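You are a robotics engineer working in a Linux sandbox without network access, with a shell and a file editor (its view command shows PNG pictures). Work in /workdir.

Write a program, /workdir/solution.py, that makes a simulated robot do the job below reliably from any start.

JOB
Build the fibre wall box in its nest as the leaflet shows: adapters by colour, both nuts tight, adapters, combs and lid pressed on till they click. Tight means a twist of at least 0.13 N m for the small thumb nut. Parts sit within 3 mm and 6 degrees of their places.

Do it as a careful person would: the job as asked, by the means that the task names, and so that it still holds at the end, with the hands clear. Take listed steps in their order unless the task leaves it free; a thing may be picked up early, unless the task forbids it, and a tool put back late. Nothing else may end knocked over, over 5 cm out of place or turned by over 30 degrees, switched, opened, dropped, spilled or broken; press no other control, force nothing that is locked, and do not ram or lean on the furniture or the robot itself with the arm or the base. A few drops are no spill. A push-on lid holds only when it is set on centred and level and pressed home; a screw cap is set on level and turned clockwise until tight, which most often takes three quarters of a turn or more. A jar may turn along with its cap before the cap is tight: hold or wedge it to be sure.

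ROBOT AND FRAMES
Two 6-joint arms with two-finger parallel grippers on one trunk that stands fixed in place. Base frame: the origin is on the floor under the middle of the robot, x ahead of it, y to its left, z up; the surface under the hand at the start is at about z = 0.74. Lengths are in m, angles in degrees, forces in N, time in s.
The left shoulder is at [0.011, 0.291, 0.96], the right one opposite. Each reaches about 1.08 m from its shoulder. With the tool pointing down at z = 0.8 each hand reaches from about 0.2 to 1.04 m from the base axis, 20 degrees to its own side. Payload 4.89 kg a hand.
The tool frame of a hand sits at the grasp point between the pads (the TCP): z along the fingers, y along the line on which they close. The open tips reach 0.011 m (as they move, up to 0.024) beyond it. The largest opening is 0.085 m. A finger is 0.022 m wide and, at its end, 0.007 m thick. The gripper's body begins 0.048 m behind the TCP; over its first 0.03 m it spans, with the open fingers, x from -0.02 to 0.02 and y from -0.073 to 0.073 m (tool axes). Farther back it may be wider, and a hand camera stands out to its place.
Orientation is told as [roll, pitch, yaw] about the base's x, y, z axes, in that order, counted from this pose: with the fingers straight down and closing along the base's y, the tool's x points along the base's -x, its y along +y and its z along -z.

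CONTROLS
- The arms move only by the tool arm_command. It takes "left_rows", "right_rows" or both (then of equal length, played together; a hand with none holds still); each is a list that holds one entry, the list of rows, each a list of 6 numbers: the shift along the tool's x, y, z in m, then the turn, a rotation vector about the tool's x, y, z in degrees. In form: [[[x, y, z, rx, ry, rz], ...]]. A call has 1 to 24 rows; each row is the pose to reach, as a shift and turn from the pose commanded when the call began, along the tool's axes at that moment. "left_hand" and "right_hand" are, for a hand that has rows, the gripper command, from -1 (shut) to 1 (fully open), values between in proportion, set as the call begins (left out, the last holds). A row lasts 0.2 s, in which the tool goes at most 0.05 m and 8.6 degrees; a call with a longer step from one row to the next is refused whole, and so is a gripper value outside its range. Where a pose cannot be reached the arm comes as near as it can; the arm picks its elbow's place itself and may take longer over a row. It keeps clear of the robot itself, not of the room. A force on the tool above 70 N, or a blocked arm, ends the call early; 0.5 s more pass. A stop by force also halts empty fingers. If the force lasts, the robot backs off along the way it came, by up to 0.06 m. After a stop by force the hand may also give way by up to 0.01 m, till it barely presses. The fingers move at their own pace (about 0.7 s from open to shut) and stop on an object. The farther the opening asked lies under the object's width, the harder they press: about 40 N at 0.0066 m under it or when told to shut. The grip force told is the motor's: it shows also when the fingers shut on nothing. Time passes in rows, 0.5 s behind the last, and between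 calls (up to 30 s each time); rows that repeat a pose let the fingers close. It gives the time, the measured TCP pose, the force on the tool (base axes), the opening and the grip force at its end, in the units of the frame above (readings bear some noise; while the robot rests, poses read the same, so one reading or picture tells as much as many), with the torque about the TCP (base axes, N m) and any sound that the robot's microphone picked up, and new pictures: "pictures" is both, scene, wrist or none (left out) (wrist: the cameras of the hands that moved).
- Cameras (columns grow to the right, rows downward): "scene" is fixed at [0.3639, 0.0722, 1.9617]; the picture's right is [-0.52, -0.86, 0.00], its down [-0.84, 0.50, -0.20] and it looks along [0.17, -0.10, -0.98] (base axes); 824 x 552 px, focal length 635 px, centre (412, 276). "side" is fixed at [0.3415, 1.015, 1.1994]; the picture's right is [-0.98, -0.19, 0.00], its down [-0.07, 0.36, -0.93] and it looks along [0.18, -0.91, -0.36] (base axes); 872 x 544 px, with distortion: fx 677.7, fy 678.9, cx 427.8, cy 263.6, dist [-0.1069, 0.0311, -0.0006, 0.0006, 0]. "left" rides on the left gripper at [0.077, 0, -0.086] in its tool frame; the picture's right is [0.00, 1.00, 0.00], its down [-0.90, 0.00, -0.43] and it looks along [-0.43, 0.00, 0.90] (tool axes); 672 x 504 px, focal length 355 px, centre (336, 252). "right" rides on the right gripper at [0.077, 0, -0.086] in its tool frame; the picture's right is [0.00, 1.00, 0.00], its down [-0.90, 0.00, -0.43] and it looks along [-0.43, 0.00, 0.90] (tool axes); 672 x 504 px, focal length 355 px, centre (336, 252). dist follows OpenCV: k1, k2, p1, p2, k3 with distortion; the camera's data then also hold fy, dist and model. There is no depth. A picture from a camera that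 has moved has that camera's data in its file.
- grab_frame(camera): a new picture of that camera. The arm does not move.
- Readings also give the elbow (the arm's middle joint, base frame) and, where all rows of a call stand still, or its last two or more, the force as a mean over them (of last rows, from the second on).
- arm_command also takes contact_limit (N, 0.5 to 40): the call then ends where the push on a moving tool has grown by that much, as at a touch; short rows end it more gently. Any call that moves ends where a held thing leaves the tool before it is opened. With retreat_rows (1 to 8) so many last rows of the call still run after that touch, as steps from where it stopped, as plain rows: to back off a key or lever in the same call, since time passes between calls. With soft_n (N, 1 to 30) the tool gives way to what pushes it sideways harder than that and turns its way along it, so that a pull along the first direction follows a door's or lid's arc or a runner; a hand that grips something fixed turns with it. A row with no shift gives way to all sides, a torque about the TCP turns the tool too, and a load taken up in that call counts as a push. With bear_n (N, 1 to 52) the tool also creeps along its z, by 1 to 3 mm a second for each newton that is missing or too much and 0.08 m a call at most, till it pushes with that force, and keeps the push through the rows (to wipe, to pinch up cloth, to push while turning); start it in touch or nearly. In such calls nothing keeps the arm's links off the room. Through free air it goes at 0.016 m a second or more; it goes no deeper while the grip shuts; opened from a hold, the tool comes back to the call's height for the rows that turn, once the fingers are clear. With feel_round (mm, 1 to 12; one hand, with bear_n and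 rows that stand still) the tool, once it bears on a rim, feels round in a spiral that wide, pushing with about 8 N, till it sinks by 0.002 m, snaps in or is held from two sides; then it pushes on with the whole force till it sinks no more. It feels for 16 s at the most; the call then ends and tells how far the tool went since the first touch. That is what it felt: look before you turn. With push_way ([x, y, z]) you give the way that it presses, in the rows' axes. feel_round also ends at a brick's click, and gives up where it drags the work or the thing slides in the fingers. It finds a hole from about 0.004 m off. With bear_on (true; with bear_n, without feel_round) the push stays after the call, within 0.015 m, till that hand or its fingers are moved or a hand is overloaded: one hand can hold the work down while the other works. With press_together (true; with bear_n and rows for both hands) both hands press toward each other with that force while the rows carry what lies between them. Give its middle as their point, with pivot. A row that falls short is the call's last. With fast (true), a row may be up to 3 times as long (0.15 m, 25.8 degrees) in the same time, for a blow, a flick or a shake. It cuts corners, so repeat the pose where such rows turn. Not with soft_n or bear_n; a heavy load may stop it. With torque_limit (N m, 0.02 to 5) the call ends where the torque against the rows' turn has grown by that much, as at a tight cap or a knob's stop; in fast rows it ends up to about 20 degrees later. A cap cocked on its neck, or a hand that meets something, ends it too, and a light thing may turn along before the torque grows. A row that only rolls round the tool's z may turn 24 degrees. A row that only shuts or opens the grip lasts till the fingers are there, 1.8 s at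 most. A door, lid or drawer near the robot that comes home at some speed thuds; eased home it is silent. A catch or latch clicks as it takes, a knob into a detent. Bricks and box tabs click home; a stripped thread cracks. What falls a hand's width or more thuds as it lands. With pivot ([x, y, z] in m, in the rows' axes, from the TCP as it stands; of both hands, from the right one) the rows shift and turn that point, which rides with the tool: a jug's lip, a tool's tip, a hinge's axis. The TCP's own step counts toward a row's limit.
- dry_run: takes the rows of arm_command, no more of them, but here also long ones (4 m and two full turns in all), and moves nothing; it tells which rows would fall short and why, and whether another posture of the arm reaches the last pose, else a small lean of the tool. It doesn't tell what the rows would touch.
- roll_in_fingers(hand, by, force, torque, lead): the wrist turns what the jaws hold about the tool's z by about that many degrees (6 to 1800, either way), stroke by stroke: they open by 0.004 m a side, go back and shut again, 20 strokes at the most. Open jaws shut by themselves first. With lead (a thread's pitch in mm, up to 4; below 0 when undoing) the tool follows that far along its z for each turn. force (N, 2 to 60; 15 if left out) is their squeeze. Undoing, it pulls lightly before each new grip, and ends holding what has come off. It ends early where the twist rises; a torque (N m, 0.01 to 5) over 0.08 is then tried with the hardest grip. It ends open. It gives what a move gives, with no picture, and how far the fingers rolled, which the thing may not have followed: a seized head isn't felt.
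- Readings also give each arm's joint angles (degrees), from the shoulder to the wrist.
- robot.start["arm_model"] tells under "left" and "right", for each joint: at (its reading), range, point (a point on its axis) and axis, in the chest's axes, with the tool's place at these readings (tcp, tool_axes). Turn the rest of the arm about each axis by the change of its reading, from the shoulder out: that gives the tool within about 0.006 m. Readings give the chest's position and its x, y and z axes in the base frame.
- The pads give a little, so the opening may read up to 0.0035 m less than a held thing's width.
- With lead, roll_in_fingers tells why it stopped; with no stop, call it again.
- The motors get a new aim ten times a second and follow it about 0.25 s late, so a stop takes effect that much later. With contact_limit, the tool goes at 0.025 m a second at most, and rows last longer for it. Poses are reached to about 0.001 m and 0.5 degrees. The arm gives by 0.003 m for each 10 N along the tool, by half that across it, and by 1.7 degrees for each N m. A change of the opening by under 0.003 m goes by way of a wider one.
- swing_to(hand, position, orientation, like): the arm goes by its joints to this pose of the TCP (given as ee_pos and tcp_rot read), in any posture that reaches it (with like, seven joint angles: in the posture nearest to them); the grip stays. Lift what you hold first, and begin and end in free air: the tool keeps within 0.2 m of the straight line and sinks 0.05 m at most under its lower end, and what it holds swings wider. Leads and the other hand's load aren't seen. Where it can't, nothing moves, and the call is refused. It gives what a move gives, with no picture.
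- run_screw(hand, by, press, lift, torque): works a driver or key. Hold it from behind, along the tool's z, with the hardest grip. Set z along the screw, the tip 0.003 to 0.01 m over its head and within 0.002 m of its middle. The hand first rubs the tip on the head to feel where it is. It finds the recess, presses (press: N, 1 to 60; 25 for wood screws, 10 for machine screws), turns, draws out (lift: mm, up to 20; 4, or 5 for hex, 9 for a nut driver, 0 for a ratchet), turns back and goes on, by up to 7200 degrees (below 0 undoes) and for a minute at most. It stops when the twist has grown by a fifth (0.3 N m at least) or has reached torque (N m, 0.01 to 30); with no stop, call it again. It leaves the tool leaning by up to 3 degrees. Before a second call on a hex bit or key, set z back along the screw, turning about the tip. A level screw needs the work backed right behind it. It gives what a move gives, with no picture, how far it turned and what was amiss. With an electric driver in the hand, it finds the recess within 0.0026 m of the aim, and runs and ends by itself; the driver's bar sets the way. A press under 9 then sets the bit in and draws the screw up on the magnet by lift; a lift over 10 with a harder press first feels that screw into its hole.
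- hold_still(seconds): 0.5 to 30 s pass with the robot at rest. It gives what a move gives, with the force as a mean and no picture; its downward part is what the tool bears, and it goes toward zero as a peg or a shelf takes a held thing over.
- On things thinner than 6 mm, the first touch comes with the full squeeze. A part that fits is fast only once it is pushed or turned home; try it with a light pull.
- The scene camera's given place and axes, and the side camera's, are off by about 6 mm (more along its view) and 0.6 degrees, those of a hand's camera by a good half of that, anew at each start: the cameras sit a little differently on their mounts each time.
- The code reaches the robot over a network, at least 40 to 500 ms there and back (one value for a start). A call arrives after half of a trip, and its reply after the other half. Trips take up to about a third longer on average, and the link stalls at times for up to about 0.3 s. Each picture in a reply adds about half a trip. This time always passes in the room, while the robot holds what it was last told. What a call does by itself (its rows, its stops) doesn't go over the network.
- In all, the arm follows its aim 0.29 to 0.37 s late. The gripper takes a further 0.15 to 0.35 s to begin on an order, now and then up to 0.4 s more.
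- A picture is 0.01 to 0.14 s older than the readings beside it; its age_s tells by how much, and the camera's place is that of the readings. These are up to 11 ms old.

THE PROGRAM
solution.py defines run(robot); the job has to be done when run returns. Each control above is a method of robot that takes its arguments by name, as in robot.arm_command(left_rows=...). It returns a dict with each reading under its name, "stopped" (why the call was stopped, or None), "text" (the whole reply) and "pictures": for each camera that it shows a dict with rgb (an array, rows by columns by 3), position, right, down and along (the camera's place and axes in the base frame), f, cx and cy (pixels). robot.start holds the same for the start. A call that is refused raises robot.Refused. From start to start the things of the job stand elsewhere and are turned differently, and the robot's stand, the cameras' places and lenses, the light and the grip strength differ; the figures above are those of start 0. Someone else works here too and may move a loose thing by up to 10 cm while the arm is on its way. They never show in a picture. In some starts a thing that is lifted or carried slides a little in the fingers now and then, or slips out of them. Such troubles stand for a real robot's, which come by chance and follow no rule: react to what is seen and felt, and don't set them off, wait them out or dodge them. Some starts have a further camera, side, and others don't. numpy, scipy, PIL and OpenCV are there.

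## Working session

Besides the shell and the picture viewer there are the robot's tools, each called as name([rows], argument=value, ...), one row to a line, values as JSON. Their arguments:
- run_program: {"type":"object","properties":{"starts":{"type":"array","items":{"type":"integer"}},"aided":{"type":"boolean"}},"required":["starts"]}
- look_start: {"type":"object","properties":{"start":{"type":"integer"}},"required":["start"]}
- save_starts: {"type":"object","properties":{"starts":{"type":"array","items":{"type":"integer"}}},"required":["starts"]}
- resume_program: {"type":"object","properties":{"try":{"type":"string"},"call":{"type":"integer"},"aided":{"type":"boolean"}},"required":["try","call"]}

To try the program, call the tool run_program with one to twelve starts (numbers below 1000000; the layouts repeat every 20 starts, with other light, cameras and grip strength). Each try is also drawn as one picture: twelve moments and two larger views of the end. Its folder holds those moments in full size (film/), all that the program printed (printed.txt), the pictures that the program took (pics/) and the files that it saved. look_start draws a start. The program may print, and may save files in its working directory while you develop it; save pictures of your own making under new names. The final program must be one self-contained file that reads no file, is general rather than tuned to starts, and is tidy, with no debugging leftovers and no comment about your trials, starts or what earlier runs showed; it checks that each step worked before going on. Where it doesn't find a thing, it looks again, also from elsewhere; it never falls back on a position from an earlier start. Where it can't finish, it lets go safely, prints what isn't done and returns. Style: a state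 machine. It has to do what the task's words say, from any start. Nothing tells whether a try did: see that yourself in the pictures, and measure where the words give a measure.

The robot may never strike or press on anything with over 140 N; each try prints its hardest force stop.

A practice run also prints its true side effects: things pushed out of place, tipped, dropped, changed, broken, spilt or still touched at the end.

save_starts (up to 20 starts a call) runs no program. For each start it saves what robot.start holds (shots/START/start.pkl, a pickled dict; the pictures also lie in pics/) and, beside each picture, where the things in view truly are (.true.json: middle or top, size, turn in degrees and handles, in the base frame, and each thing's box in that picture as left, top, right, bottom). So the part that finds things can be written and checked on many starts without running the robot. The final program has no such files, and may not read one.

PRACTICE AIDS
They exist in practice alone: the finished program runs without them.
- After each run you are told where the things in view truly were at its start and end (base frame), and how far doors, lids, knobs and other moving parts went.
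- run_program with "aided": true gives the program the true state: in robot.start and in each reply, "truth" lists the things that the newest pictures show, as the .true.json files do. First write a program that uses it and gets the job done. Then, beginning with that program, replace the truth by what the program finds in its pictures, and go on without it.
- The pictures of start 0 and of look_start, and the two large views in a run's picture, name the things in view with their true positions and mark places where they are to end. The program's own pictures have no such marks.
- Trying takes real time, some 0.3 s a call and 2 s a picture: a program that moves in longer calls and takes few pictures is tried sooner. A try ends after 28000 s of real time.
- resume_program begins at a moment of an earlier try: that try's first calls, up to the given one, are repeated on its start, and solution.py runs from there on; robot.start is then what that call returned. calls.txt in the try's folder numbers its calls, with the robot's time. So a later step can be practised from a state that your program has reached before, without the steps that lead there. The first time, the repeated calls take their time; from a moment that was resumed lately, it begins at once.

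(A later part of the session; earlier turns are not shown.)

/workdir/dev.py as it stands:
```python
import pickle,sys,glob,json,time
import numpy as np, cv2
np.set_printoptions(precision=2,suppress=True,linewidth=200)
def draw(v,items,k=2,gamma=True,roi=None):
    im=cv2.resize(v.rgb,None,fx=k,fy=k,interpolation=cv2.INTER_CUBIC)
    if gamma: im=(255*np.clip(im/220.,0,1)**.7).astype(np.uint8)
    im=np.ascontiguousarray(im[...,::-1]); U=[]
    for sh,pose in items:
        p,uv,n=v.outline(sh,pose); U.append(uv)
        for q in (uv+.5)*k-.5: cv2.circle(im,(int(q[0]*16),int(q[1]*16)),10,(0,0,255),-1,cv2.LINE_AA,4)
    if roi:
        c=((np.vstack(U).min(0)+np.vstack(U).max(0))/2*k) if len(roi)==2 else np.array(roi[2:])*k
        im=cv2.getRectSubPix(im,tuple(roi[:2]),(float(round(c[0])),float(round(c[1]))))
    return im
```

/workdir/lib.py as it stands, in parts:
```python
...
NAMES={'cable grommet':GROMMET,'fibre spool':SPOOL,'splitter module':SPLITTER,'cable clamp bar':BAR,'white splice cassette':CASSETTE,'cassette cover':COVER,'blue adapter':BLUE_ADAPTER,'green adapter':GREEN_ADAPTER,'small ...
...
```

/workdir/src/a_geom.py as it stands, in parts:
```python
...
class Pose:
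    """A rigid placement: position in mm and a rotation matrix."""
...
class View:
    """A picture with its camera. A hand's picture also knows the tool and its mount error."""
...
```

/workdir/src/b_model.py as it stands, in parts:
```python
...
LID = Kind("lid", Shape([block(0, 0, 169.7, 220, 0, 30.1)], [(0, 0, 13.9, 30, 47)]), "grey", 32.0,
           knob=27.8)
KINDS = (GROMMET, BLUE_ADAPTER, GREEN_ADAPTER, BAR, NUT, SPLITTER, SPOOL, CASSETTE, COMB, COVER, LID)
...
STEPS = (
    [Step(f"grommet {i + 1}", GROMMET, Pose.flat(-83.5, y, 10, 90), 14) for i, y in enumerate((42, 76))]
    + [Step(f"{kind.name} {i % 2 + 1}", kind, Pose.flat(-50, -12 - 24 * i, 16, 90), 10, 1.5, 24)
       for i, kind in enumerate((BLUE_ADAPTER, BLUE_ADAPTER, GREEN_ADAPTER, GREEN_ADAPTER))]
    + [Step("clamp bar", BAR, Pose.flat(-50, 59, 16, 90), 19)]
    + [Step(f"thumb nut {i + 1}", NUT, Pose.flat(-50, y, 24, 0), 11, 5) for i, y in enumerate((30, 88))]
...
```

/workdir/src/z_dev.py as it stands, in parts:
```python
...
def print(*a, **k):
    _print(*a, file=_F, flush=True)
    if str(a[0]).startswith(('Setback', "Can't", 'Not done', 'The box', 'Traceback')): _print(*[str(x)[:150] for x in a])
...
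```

```bash
cd /workdir; cat > show.sh <<'E'
#!/bin/bash
# show.sh run "^START" nth "^END"
awk -v a="$2" -v n=${3:-1} -v e="${4:-^CHECK}" '$0~a{c++} c>=n{print; if(p&&$0~e)exit; p=1}' runs/$1/dev.txt | cut -c1-${W:-130}
E
chmod +x show.sh; ./show.sh 012_start26 "^GRASP grommet 2" 2 "^SET_ASIDE" | grep -v " n[123] "; ./show.sh 012_start29 "^GRASP splitter" 2 | grep -v " n[123] ";  ./show.sh 012_start22 "^INSERT spool 2" 1; ./show.sh 012_start22 "^GRASP comb 1" 1 "^GRASP"; ./show.sh 012_start29 "^GRASP lid" 1 "^GRASP"
```

```text
GRASP grommet 2
   #80 t189 r n15 p[ 509.4 -290.   766.5] d[ 0.9  2.3 -1.1] a0.2 F[ 0.5  0.2 -0.3] T0.00 w27.3 g0   
     fit grasp d[ 0.1 -0.2  0. ] a0.0 s0.49
     fit slide_seen d[ 0.5 -1.2  1. ] a0.0 s0.84
  held [-1.7  0.  26.1] 0.0 180.0
CARRY grommet 2
   #82 t196 r n24 p[660.7 115.3 804.6] d[-0.6  2.   0.1] a0.2 F[0.3 0.4 0.5] T-0.02 w13.4 g32   
     fit slide_seen d[0.  1.9 1.4] a0.0 s0.51
INSERT grommet 2
   #86 t202 r n13 p[664.2 121.9 789.3] d[ 0.3  1.8 12.8] a0.2 F[ 0.3 -0.1  1.4] T0.02 w13.4 g32   stopped in row 7 (right hand): t
   #89 t206 r n13 p[665.1 121.6 789.6] d[ 1.2  1.5 13.1] a0.2 F[0.3 0.1 0.9] T-0.01 w13.4 g32   stopped in row 8 (right hand): the
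   #92 t210 r n13 p[664.1 120.6 789.3] d[ 0.2  0.5 12.8] a0.2 F[-0.3  0.4  1.2] T0.02 w13.4 g32   stopped in row 7 (right hand): t
   #95 t214 r n13 p[665.3 121.1 789.5] d[ 1.4  1.  13. ] a0.2 F[0.9 0.3 1.4] T0.00 w13.4 g32   stopped in row 7 (right hand): the 
   #98 t219 r n13 p[663.8 122.  789.4] d[-0.1  1.9 12.9] a0.2 F[-0.7 -0.3  1.3] T0.00 w13.4 g32   stopped in row 7 (right hand): t
   #101 t223 r n13 p[666.2 121.1 789.1] d[ 2.3  1.  12.6] a0.2 F[0.  0.5 1.6] T0.00 w13.4 g32   stopped in row 8 (right hand): the
   #104 t227 r n13 p[663.3 122.  789.5] d[-0.6  1.9 13. ] a0.2 F[ 0.5 -0.8  1.8] T0.02 w12.7 g32   stopped in row 7 (right hand): 
   #107 t231 r n13 p[664.3 122.4 794.1] d[ 0.4  2.3 17.6] a0.1 F[-0.4 -1.1  1.6] T0.00 w12.7 g32   stopped in row 5 (right hand): 
   #110 t235 r n13 p[664.7 120.9 793.2] d[ 0.8  0.8 16.7] a0.2 F[ 0.2 -0.8  1.1] T0.02 w12.7 g32   stopped in row 6 (right hand): 
Setback in INSERT: grommet 2 does not go into its seat
RECOVER grommet 2
SET_ASIDE grommet 2
GRASP splitter
   #263 t600 r n15 p[ 696.1 -346.3  768.8] d[-0.2 -1.6 -0.1] a0.3 F[-0.2 -0.2 -0.1] T-0.01 w34.3 g0   
     fit grasp d[0.1 0.1 0. ] a0.0 s0.74
     fit slide_seen d[-0.1 -0.1 -0.1] a0.8 s0.94
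  held [-1.5  0.  29. ] 0.0 0.0
CARRY splitter
   #265 t605 r n16 p[831.7  -6.9 797.6] d[-1.1 -0.3  1.5] a0.1 F[ 0.4  0.2 -0.2] T0.01 w20.0 g38   
     fit slide_seen d[ 0.  -0.8 -0.6] a2.4 s0.64
INSERT splitter
   #268 t610 r n9 p[833.6  -7.5 783.3] d[ 0.8 -0.9  4.2] a0.6 F[ 0.7 -0.3 -0.6] T-0.02 w20.0 g38   stopped in row 8 (right hand): 
   #271 t614 r n9 p[833.9  -7.1 782.9] d[ 1.1 -0.5  3.8] a1.1 F[-0.1 -0.3  0.9] T-0.04 w20.0 g38   stopped in row 8 (right hand): 
   #274 t619 r n9 p[832.2  -7.4 782.5] d[-0.6 -0.8  3.4] a1.1 F[1.6 0.3 1.1] T-0.01 w20.0 g38   stopped in row 8 (right hand): the
   #277 t623 r n9 p[833.7  -8.3 782.6] d[ 0.9 -1.7  3.5] a1.1 F[ 0.5 -0.7  1.1] T0.00 w20.0 g38   stopped in row 8 (right hand): t
   #280 t628 r n9 p[833.5  -6.1 782.1] d[0.7 0.5 3. ] a0.5 F[-2.4 -0.7 10.3] T0.03 w20.0 g38   stopped in row 9 (right hand): the 
   #283 t632 r n9 p[836.1  -6.8 784.2] d[ 3.3 -0.2  5.1] a0.6 F[-0.6 -0.8  0.2] T0.01 w20.0 g38   stopped in row 8 (right hand): t
   #286 t637 r n9 p[833.5  -6.7 780.5] d[ 0.7 -0.1  1.4] a0.6 F[-1.3 -0.6  0.7] T-0.02 w20.0 g38   stopped in row 8 (right hand): 
RELEASE splitter
CHECK splitter
INSERT spool 2
   #310 t705 r n1 p[831.9 -26.5 816.4] d[-1.   1.7 43.9] a0.1 F[-0.3  0.3 -0.4] T0.03 w43.9 g29   
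   #311 t709 r n23 p[831.2 -25.9 787.5] d[-1.7  2.3 15. ] a0.2 F[ 0.2 -0.3  1.1] T-0.04 w43.9 g30   stopped in row 20 (right hand)
   #312 t711 r n5 p[831.1 -27.  816. ] d[-1.8  1.2 43.5] a0.3 F[-0.5  0.4 -0.2] T0.06 w43.9 g29   
   #313 t712 r n1 p[831.7 -26.1 815.5] d[-1.2  2.1 43. ] a0.2 F[ 0.5 -0.5 -0.7] T0.00 w43.9 g30   
   #314 t717 r n23 p[832.  -26.2 787.5] d[-0.9  2.  15. ] a0.5 F[-0.8  1.3 -0.1] T0.01 w43.9 g30   stopped in row 20 (right hand):
   #315 t718 r n5 p[831.9 -26.5 816.2] d[-1.   1.7 43.7] a0.3 F[ 0.3  0.3 -0.7] T0.05 w43.9 g29   
   #316 t719 r n1 p[831.1 -27.4 816. ] d[-1.8  0.8 43.5] a0.3 F[ 0.3 -1.3  0. ] T0.01 w43.9 g29   
   #317 t724 r n23 p[830.5 -27.4 787.5] d[-2.4  0.8 15. ] a0.6 F[-0.4  0.3 -0.4] T-0.03 w43.9 g30   stopped in row 20 (right hand)
   #318 t726 r n5 p[829.7 -26.7 815.6] d[-3.2  1.5 43.1] a0.1 F[ 0.1  0.6 -0.3] T-0.01 w43.9 g30   
   #319 t727 r n1 p[830.5 -27.4 815.3] d[-2.4  0.8 42.8] a0.1 F[ 0.3  0.6 -0.1] T0.03 w43.9 g29   
   #320 t732 r n23 p[832.  -27.2 774.8] d[-0.9  1.   2.3] a0.2 F[ 2.7 -0.2 -0.1] T0.01 w43.9 g29   
   #321 t734 r n5 p[832.1 -27.5 772.4] d[-0.8  0.7 -0.1] a0.1 F[1.7 1.6 5. ] T0.02 w43.9 g29   
RELEASE spool 2
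   #322 t735 r n1 p[832.1 -27.5 772.4] d[-0.8  0.7 -0.1] a0.1 F[0.9 0.1 1.9] T0.04 w43.9 g30   
   #323 t736 r n1 p[832.  -27.3 772. ] d[-0.9  0.9 -0.5] a0.1 F[-0.  -0.   0.7] T0.00 w52.7 g0 52.9  
   #324 t738 r n3 p[832.  -27.7 821.8] d[-0.9  0.5 49.3] a0.1 F[-0.7 -0.1  0.2] T0.00 w52.7 g0   
CHECK spool 2
GRASP comb 1
   #352 t805 l n1 p[ 524.9 -145.9  816.6] d[ 0.3  1.5 -0.6] a0.2 F[ 0.   0.  -0.5] T0.02 w38.4 g0 37.7  
   #353 t809 l n15 p[ 525.3 -146.4  767.8] d[0.7 1.  0.6] a0.2 F[ 0.3  0.1 -0.2] T0.01 w38.4 g0   
   #354 t810 l n1 p[ 525.3 -146.4  767.8] d[0.7 1.  0.6] a0.2 F[ 0.   0.1 -0.2] T-0.02 w24.2 g30 0  
     fit grasp d[0.1 0.1 0. ] a0.0 s0.88
     fit slide_seen d[-0. -0. -0.] a0.0 s0.88
  held [ 1.1  0.  27.9] 0.0 -0.0
CARRY comb 1
   #355 t814 l n14 p[792.5  43.6 812. ] d[-40.9 -29.9   0. ] a6.6 F[-1.5 -0.9  0.9] T0.00 w0.2 g22   stopped in row 14 (left hand)
Setback in CARRY: stopped in row 14 (left hand): the held thing left the tool; the commanded pose is now the measured one
RECOVER comb 1
   #356 t816 l n1 p[792.   44.2 810.4] d[-0.5  0.6 -1.6] a0.3 F[-0.2 -0.1 -0.1] T0.00 w7.9 g0 9.2  
   #357 t817 l n2 p[791.5  43.4 839.7] d[-1.  -0.2 -2.3] a0.3 F[-0.4  0.  -0.2] T0.00 w7.9 g0   
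APPROACH comb 1
SEARCH comb 1
   #358 t820 l n8 p[771.1  44.5 928.9] d[-1.4  0.9 -1. ] a0.6 F[ 0.3  0.  -0.3] T-0.02 w85.3 g0 85.2  
   #359 t820 l n1 p[771.3  44.6 928.7] d[-1.2  1.  -1.2] a0.7 F[-0.  -0.1  0.3] T-0.02 w85.3 g0   
APPROACH comb 1
SEARCH comb 1
   #360 t825 l n16 p[ 439.4  428.8 1017.7] d[-0.6 -1.2 -2.3] a0.4 F[ 0.6  0.7 -0.3] T-0.01 w85.3 g0 85.2  
   #361 t828 l n12 p[ 780.3  166.9 1020. ] d[ 0.3 -3.1  0. ] a0.4 F[-0.3 -0.6 -0.1] T0.03 w85.3 g0 85.2  
   #362 t830 l n1 p[ 780.2  167.4 1020.2] d[ 0.2 -2.6  0.2] a0.4 F[-0.1 -0.1  0.2] T0.03 w85.3 g0   
   #363 t831 l n5 p[ 691.5  169.8 1018.4] d[ 1.5 -0.2 -1.6] a0.1 F[-0.3  0.2  0.1] T0.01 w85.3 g0 85.2  
   #364 t832 l n1 p[ 691.2  169.8 1018.7] d[ 1.2 -0.2 -1.3] a0.1 F[-0.1 -0.3 -0.1] T0.01 w85.3 g0   
   #365 t835 l n7 p[ 468.6  170.1 1019.2] d[-1.4  0.1 -0.8] a0.1 F[-0.3 -0.3  0.5] T0.00 w85.3 g0 85.2  
   #366 t836 l n1 p[ 469.   169.9 1019.2] d[-1.  -0.1 -0.8] a0.1 F[-0.3  0.2  0.3] T0.00 w85.3 g0   
   #367 t838 l n8 p[ 439.9  431.  1019.2] d[-0.1  1.  -0.8] a0.1 F[0.3 0.7 0.3] T0.02 w85.3 g0   
   #368 t841 r n11 p[ 781.5 -167.5 1018. ] d[ 1.5  2.5 -2. ] a0.3 F[ 0.1 -0.1 -0.6] T0.01 w84.7 g0 85.2  
   #369 t842 r n1 p[ 781.4 -167.8 1018.2] d[ 1.4  2.2 -1.8] a0.3 F[ 0.1  0.3 -0. ] T0.02 w84.7 g0   
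   #370 t844 r n5 p[ 690.3 -168.3 1017.7] d[ 0.3  1.7 -2.3] a0.2 F[-0.6 -0.4  0.2] T0.01 w84.7 g0 85.2  
   #371 t845 r n1 p[ 690.6 -168.4 1017.7] d[ 0.6  1.6 -2.3] a0.2 F[-0.1 -0.1 -0.1] T0.05 w84.7 g0   
   #372 t847 r n7 p[ 470.7 -168.9 1018.2] d[ 0.7  1.1 -1.8] a0.2 F[ 0.9  0.2 -0.3] T0.00 w84.7 g0 85.2  
   #373 t848 r n1 p[ 470.7 -168.8 1018.2] d[ 0.7  1.2 -1.8] a0.2 F[-0.1 -0.3 -0.2] T0.01 w84.7 g0   
   #374 t850 r n6 p[ 439.8 -330.9 1018.5] d[-0.2 -0.9 -1.5] a0.2 F[-0.5 -1.7 -1.5] T0.04 w84.7 g0   
APPROACH comb 1
   #375 t858 l n16 p[641.7 -64.4 817. ] d[ 0.7  0.6 -0.6] a0.2 F[ 0.1 -0.2  0. ] T-0.03 w85.3 g0 85.2  
   #376 t859 l n1 p[641.7 -64.1 817.2] d[ 0.7  0.9 -0.4] a0.2 F[0.  0.1 0.1] T0.01 w85.3 g0   
     fit <genexpr> d[0.4 0.1 0. ] a0.3 s1.00
     fit <genexpr> d[0.4 0.1 0. ] a11.7 s1.00
     fit <genexpr> d[0.4 0.1 0. ] a12.3 s1.00
     fit <genexpr> d[0.2 0.1 0. ] a7.8 s0.41
     fit <genexpr> d[ 0.7 -0.1  0. ] a9.4 s0.44
  plan left [640.4 -63.9 739.9] 35.2 0.4 True [0.0, 0.0, 0.0, 0.0, 0.0, 23.7, 37.7, 1.0]
GRASP comb 1
GRASP lid
   #405 t918 l n4 p[860.4 287.7 844.3] d[-1.1 -0.5 -1.3] a0.3 F[ 0.7  0.3 -1.1] T-0.01 w42.4 g0 41.8  
   #406 t922 l n15 p[860.4 286.8 794. ] d[-1.1 -1.4 -1.6] a0.3 F[-0.   0.1  0.4] T0.00 w42.4 g0   
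   #407 t924 l n1 p[860.8 286.7 795.7] d[-0.7 -1.5  0.1] a0.2 F[-0.5  1.1  3.5] T-0.06 w27.9 g38 0  
     fit grasp d[-0.   0.1  0. ] a0.0 s0.66
     fit slide_seen d[ 0. -0.  0.] a0.1 s0.65
  held [-0.6  0.1 55.8] 0.1 -0.1
CARRY lid
   #408 t927 l n12 p[832.7 162.3 854. ] d[ 36.  167.   -3.5] a2.6 F[-1.8 -1.7  0.1] T-0.04 w0.0 g30   stopped in row 9 (left hand)
Setback in CARRY: stopped in row 9 (left hand): the held thing left the tool; the commanded pose is now the measured one
RECOVER lid
   #409 t928 l n1 p[833.1 165.4 853.2] d[ 0.4  3.1 -0.8] a0.1 F[ 0.   0.1 -0.3] T0.01 w7.8 g0 9.0  
   #410 t930 l n2 p[833.  166.7 883.3] d[ 0.3  4.4 -0.7] a0.1 F[-0.8  0.5 -0.4] T0.03 w7.8 g0   
APPROACH lid
SEARCH lid
   #411 t932 l n6 p[780.5 166.7 929.1] d[ 0.5  4.4 -0.8] a0.2 F[0.7 0.4 1. ] T0.00 w84.9 g0 85.2  
   #412 t932 l n1 p[780.6 166.7 929.2] d[ 0.6  4.4 -0.7] a0.2 F[0.1 0.1 0.1] T0.00 w84.9 g0   
APPROACH lid
   #413 t935 l n6 p[863.3 281.5 906.4] d[ 0.3 -2.5  0.8] a0.2 F[-0.1  0.  -0.9] T-0.02 w84.9 g0 85.2  
   #414 t936 l n1 p[863.3 281.4 906.4] d[ 0.3 -2.6  0.8] a0.2 F[-0.2  0.1 -0.2] T0.01 w84.9 g0   
     fit <genexpr> d[1.1 0.5 0. ] a0.8 s0.96
  plan left [861.1 285.5 739.9] -4.2 0.0 True [0.0, 0.0, 0.0, 0.0, 0.0, 27.8, 41.8, 1.0]
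GRASP lid
```

```bash
cd /workdir; cat >> lib.py <<'E'
KN={k.name:k for k in KINDS}; NAMES['wall box lid']=LID; SN={s.name:s for s in STEPS}
def load(run): 
    L=pickle.load(open(f'/workdir/runs/{run}/log.pkl','rb'))
    for e in L: e['run']=run
    return L
def view_of(e):
    pic=dict(e['pic'],rgb=cv2.imread(f"/workdir/runs/{e['run']}/pics/{e['call']:03d}_{e['h']}.png")[...,::-1])
    return View(pic,np.array(e['me']),e['opening'],Pose(*e['tool']))
def things(e):
    t=e['truth'] or []
    return t['things'] if isinstance(t,dict) else t
def kind_of(e): return SN[e['tag'].split(' ',1)[1]].kind
def montage(ims,n=3,f='v/a.png'):
    while len(ims)%n: ims.append(0*ims[0])
    cv2.imwrite(f,np.vstack([np.hstack(ims[i:i+n]) for i in range(0,len(ims),n)]))
E
cat > t9.py <<'E'
from lib import *
import os
for d in sorted(glob.glob('runs/'+sys.argv[1]+'*')):
    run=os.path.basename(d); L=load(run); out=[]
    for a,e in zip(L,L[1:]):
        if not e['tag'].startswith('carry'): continue
        k=kind_of(e); T=Pose(*e['tool']); P=T@Pose(*e['held']); c=P(k.size*(0,0,.5))
        ts=[t for t in things(e) if NAMES.get(t['name']) is k and np.linalg.norm(np.array(t['centre'])*1000-c)<15]
        if not ts: out.append(f"{e['call']} {k.name[:7]} ?"); continue
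        t=ts[0]; dd=T.r.T@(np.array(t['centre'])*1000-c)
        if np.abs(dd).max()>1.25 or t['tilt']>0: out.append(f"{e['call']} {k.name[:7]} {dd.round(1)} t{t['tilt']}")
    print(run,' | '.join(out))
E
python3 t9.py 012; grep -B4 "has slid" runs/012_*/dev.txt | grep -E "#|fit" | grep -v " n[0-9][0-9] " | cut -c10-110
```

```text
012_start21 64 grommet [-0.4  0.7 -1.3] t1 | 80 blue ad [-0.  -0.3 -0.6] t1 | 94 blue ad [ 0.6 -0.2  0.4] t1 | 295 spool [ 0.9 -0.3  0.1] t1 | 368 lid ?
012_start22 432 lid ?
012_start25 84 grommet [ 0.9 -0.3 -0.9] t1 | 228 thumb n [0.6 0.3 0.2] t1 | 364 comb [0.7 0.1 0.1] t1 | 401 cassett [ 0.3  0.3 -0.4] t1 | 414 lid ? | 426 lid ?
012_start26 84 grommet [-1.6 -0.  -0.2] t2 | 123 grommet [ 1.  -0.5  0.4] t1 | 348 cassett [1.6 0.4 0.4] t0 | 361 comb [-0.  -0.   0.3] t1 | 411 lid ?
012_start27 50 grommet [ 1.  -0.  -0.3] t2 | 79 blue ad [-0.1  0.4  0.4] t1 | 384 lid ?
012_start28 75 blue ad [-0.   0.  -0.7] t1 | 128 clamp b [-0.9  0.5  0.1] t1 | 338 cassett [-0.1 -0.6 -1.3] t0 | 352 lid ? | 364 lid ?
012_start29 68 grommet [ 0. -0.  0.] t1 | 156 thumb n [ 0.5 -0.1  0.1] t1 | 266 splitte [0.7 0.4 2.1] t0 | 419 lid ?
012_start30 48 grommet [ 1.3  0.2 -0.2] t2 | 252 splitte [ 0.3  0.5 -0.5] t1 | 373 lid ?
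012_start31 50 grommet [ 0.1 -0.2 -0.9] t1 | 144 clamp b [-0.   0.2  2.9] t0 | 376 lid ?
012_start32 60 grommet [ 1.4  0.4 -0.3] t1 | 87 grommet [ 0.9  0.1 -1. ] t3 | 113 blue ad [0.7 0.1 0.2] t1 | 126 green a [ 0.4  0.2 -0.1] t1 | 186 thumb n [ 1.3 -0.1  0.2] t0 | 390 lid ?
012_start33 49 grommet [ 0.8  0.2 -0.3] t1 | 101 green a [ 1.5  0.  -0.1] t1 | 206 thumb n [ 1.3 -0.2 -0.3] t0 | 388 lid ?
012_start34 50 grommet [ 0.5  0.  -0.2] t1 | 73 grommet [-0.8  0.6 -0.6] t1 | 112 green a [0.4 0.2 0.8] t1 | 379 lid ? | 391 lid ?
start25/dev.txt-   #163 t342 l n1 p[748.4  25.9 811.6] d[-0.1 -0.7 -1. ] a0.2 F[-0.   0.1  0.1] T-0.0
start25/dev.txt-     fit slide_seen d[ 1.2 -0.   0.8] a0.0 s0.55
start25/dev.txt-   #414 t930 l n1 p[796.8  -4.6 857.2] d[ 0.4 -0.2 -0.4] a0.3 F[ 0.2  0.  -1.2] T0.01
start25/dev.txt-     fit slide_seen d[ 0.   1.  -0.7] a0.9 s0.42
start28/dev.txt-   #352 t802 l n1 p[697.1  -9.5 857.3] d[ 0.7 -2.7 -0.3] a0.0 F[-0.1  0.2 -1.6] T0.00
start28/dev.txt-     fit slide_seen d[ 0.3 -1.1  0.7] a1.3 s0.39
start31/dev.txt-   #144 t315 l n1 p[695.8   5.3 809. ] d[-1.3 -0.1 -0.2] a0.2 F[-0.1  0.2 -0.3] T0.04
start31/dev.txt-     fit slide_seen d[-0.   1.2 -0.8] a1.6 s0.75
start32/dev.txt-   #47 t119 l n7 p[562.3  86.  800.6] d[-1.2 -0.1  0.4] a0.3 F[-1.1  0.7  0.9] T0.03 
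start32/dev.txt-   #48 t120 l n1 p[562.2  85.9 800.6] d[-1.3 -0.2  0.4] a0.3 F[ 0.1  0.1 -0. ] T0.03 
start32/dev.txt-     fit slide_seen d[-0.  0. -0.] a0.0 s0.36
start32/dev.txt-   #59 t143 l n6 p[562.6  87.  800.2] d[-0.9  0.5 -0.4] a0.3 F[ 0.6  0.1 -0.1] T0.01 
start32/dev.txt-   #60 t144 l n1 p[562.6  87.1 800.4] d[-0.9  0.6 -0.2] a0.2 F[0.  0.1 0. ] T0.01 w12
start32/dev.txt-     fit slide_seen d[-0.   0.2 -0.1] a0.0 s0.27
start33/dev.txt-   #126 t290 r n9 p[696.2 104.6 809.4] d[-0.4  0.  -0.4] a0.2 F[-0.1  0.7 -0.7] T-0.0
start33/dev.txt-   #127 t291 r n1 p[696.1 104.6 809.3] d[-0.5  0.  -0.5] a0.2 F[ 0.  -0.2 -0.2] T-0.0
start33/dev.txt-     fit slide_seen d[-0.  -0.2 -0.2] a0.2 s0.50
start34/dev.txt-   #379 t849 l n1 p[747.8  45.1 857.9] d[ 1.8 -0.7  0.4] a0.2 F[ 0.2 -0.1 -1.9] T-0.0
start34/dev.txt-     fit slide_seen d[ 0.   1.5 -0.9] a1.4 s0.36
```

```bash
cd /workdir; ls; ls src; wc -l src/*.py; cat mk.sh
```

```text
an.py
ba0.py
boxP.pkl
boxP2.pkl
colstat.py
crops.py
dev.py
dev.txt
ex
fit2.py
fit3.py
fitmodel.py
lib.py
mk.sh
ortho.py
pics
reach.py
runs
sh.py
shots
show.sh
solution.py
src
start0
t1.py
t2.py
t3.py
t4.py
t5.py
t6.py
t7.py
t8.py
t9.py
tri.py
v
a_geom.py
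b_model.py
c2_find.py
c_vision.py
d_arm.py
e_plan.py
f_job.py
z_dev.py
  310 src/a_geom.py
  129 src/b_model.py
  184 src/c2_find.py
  118 src/c_vision.py
  182 src/d_arm.py
  234 src/e_plan.py
  363 src/f_job.py
   55 src/z_dev.py
 1575 total
#!/bin/bash
# usage: mk.sh [dev files]   (appended after the program)
cd /workdir && cat src/a_geom.py src/b_model.py src/c_vision.py src/c2_find.py src/d_arm.py src/e_plan.py src/f_job.py "$@" > solution.py && python3 -c "import solution"
```

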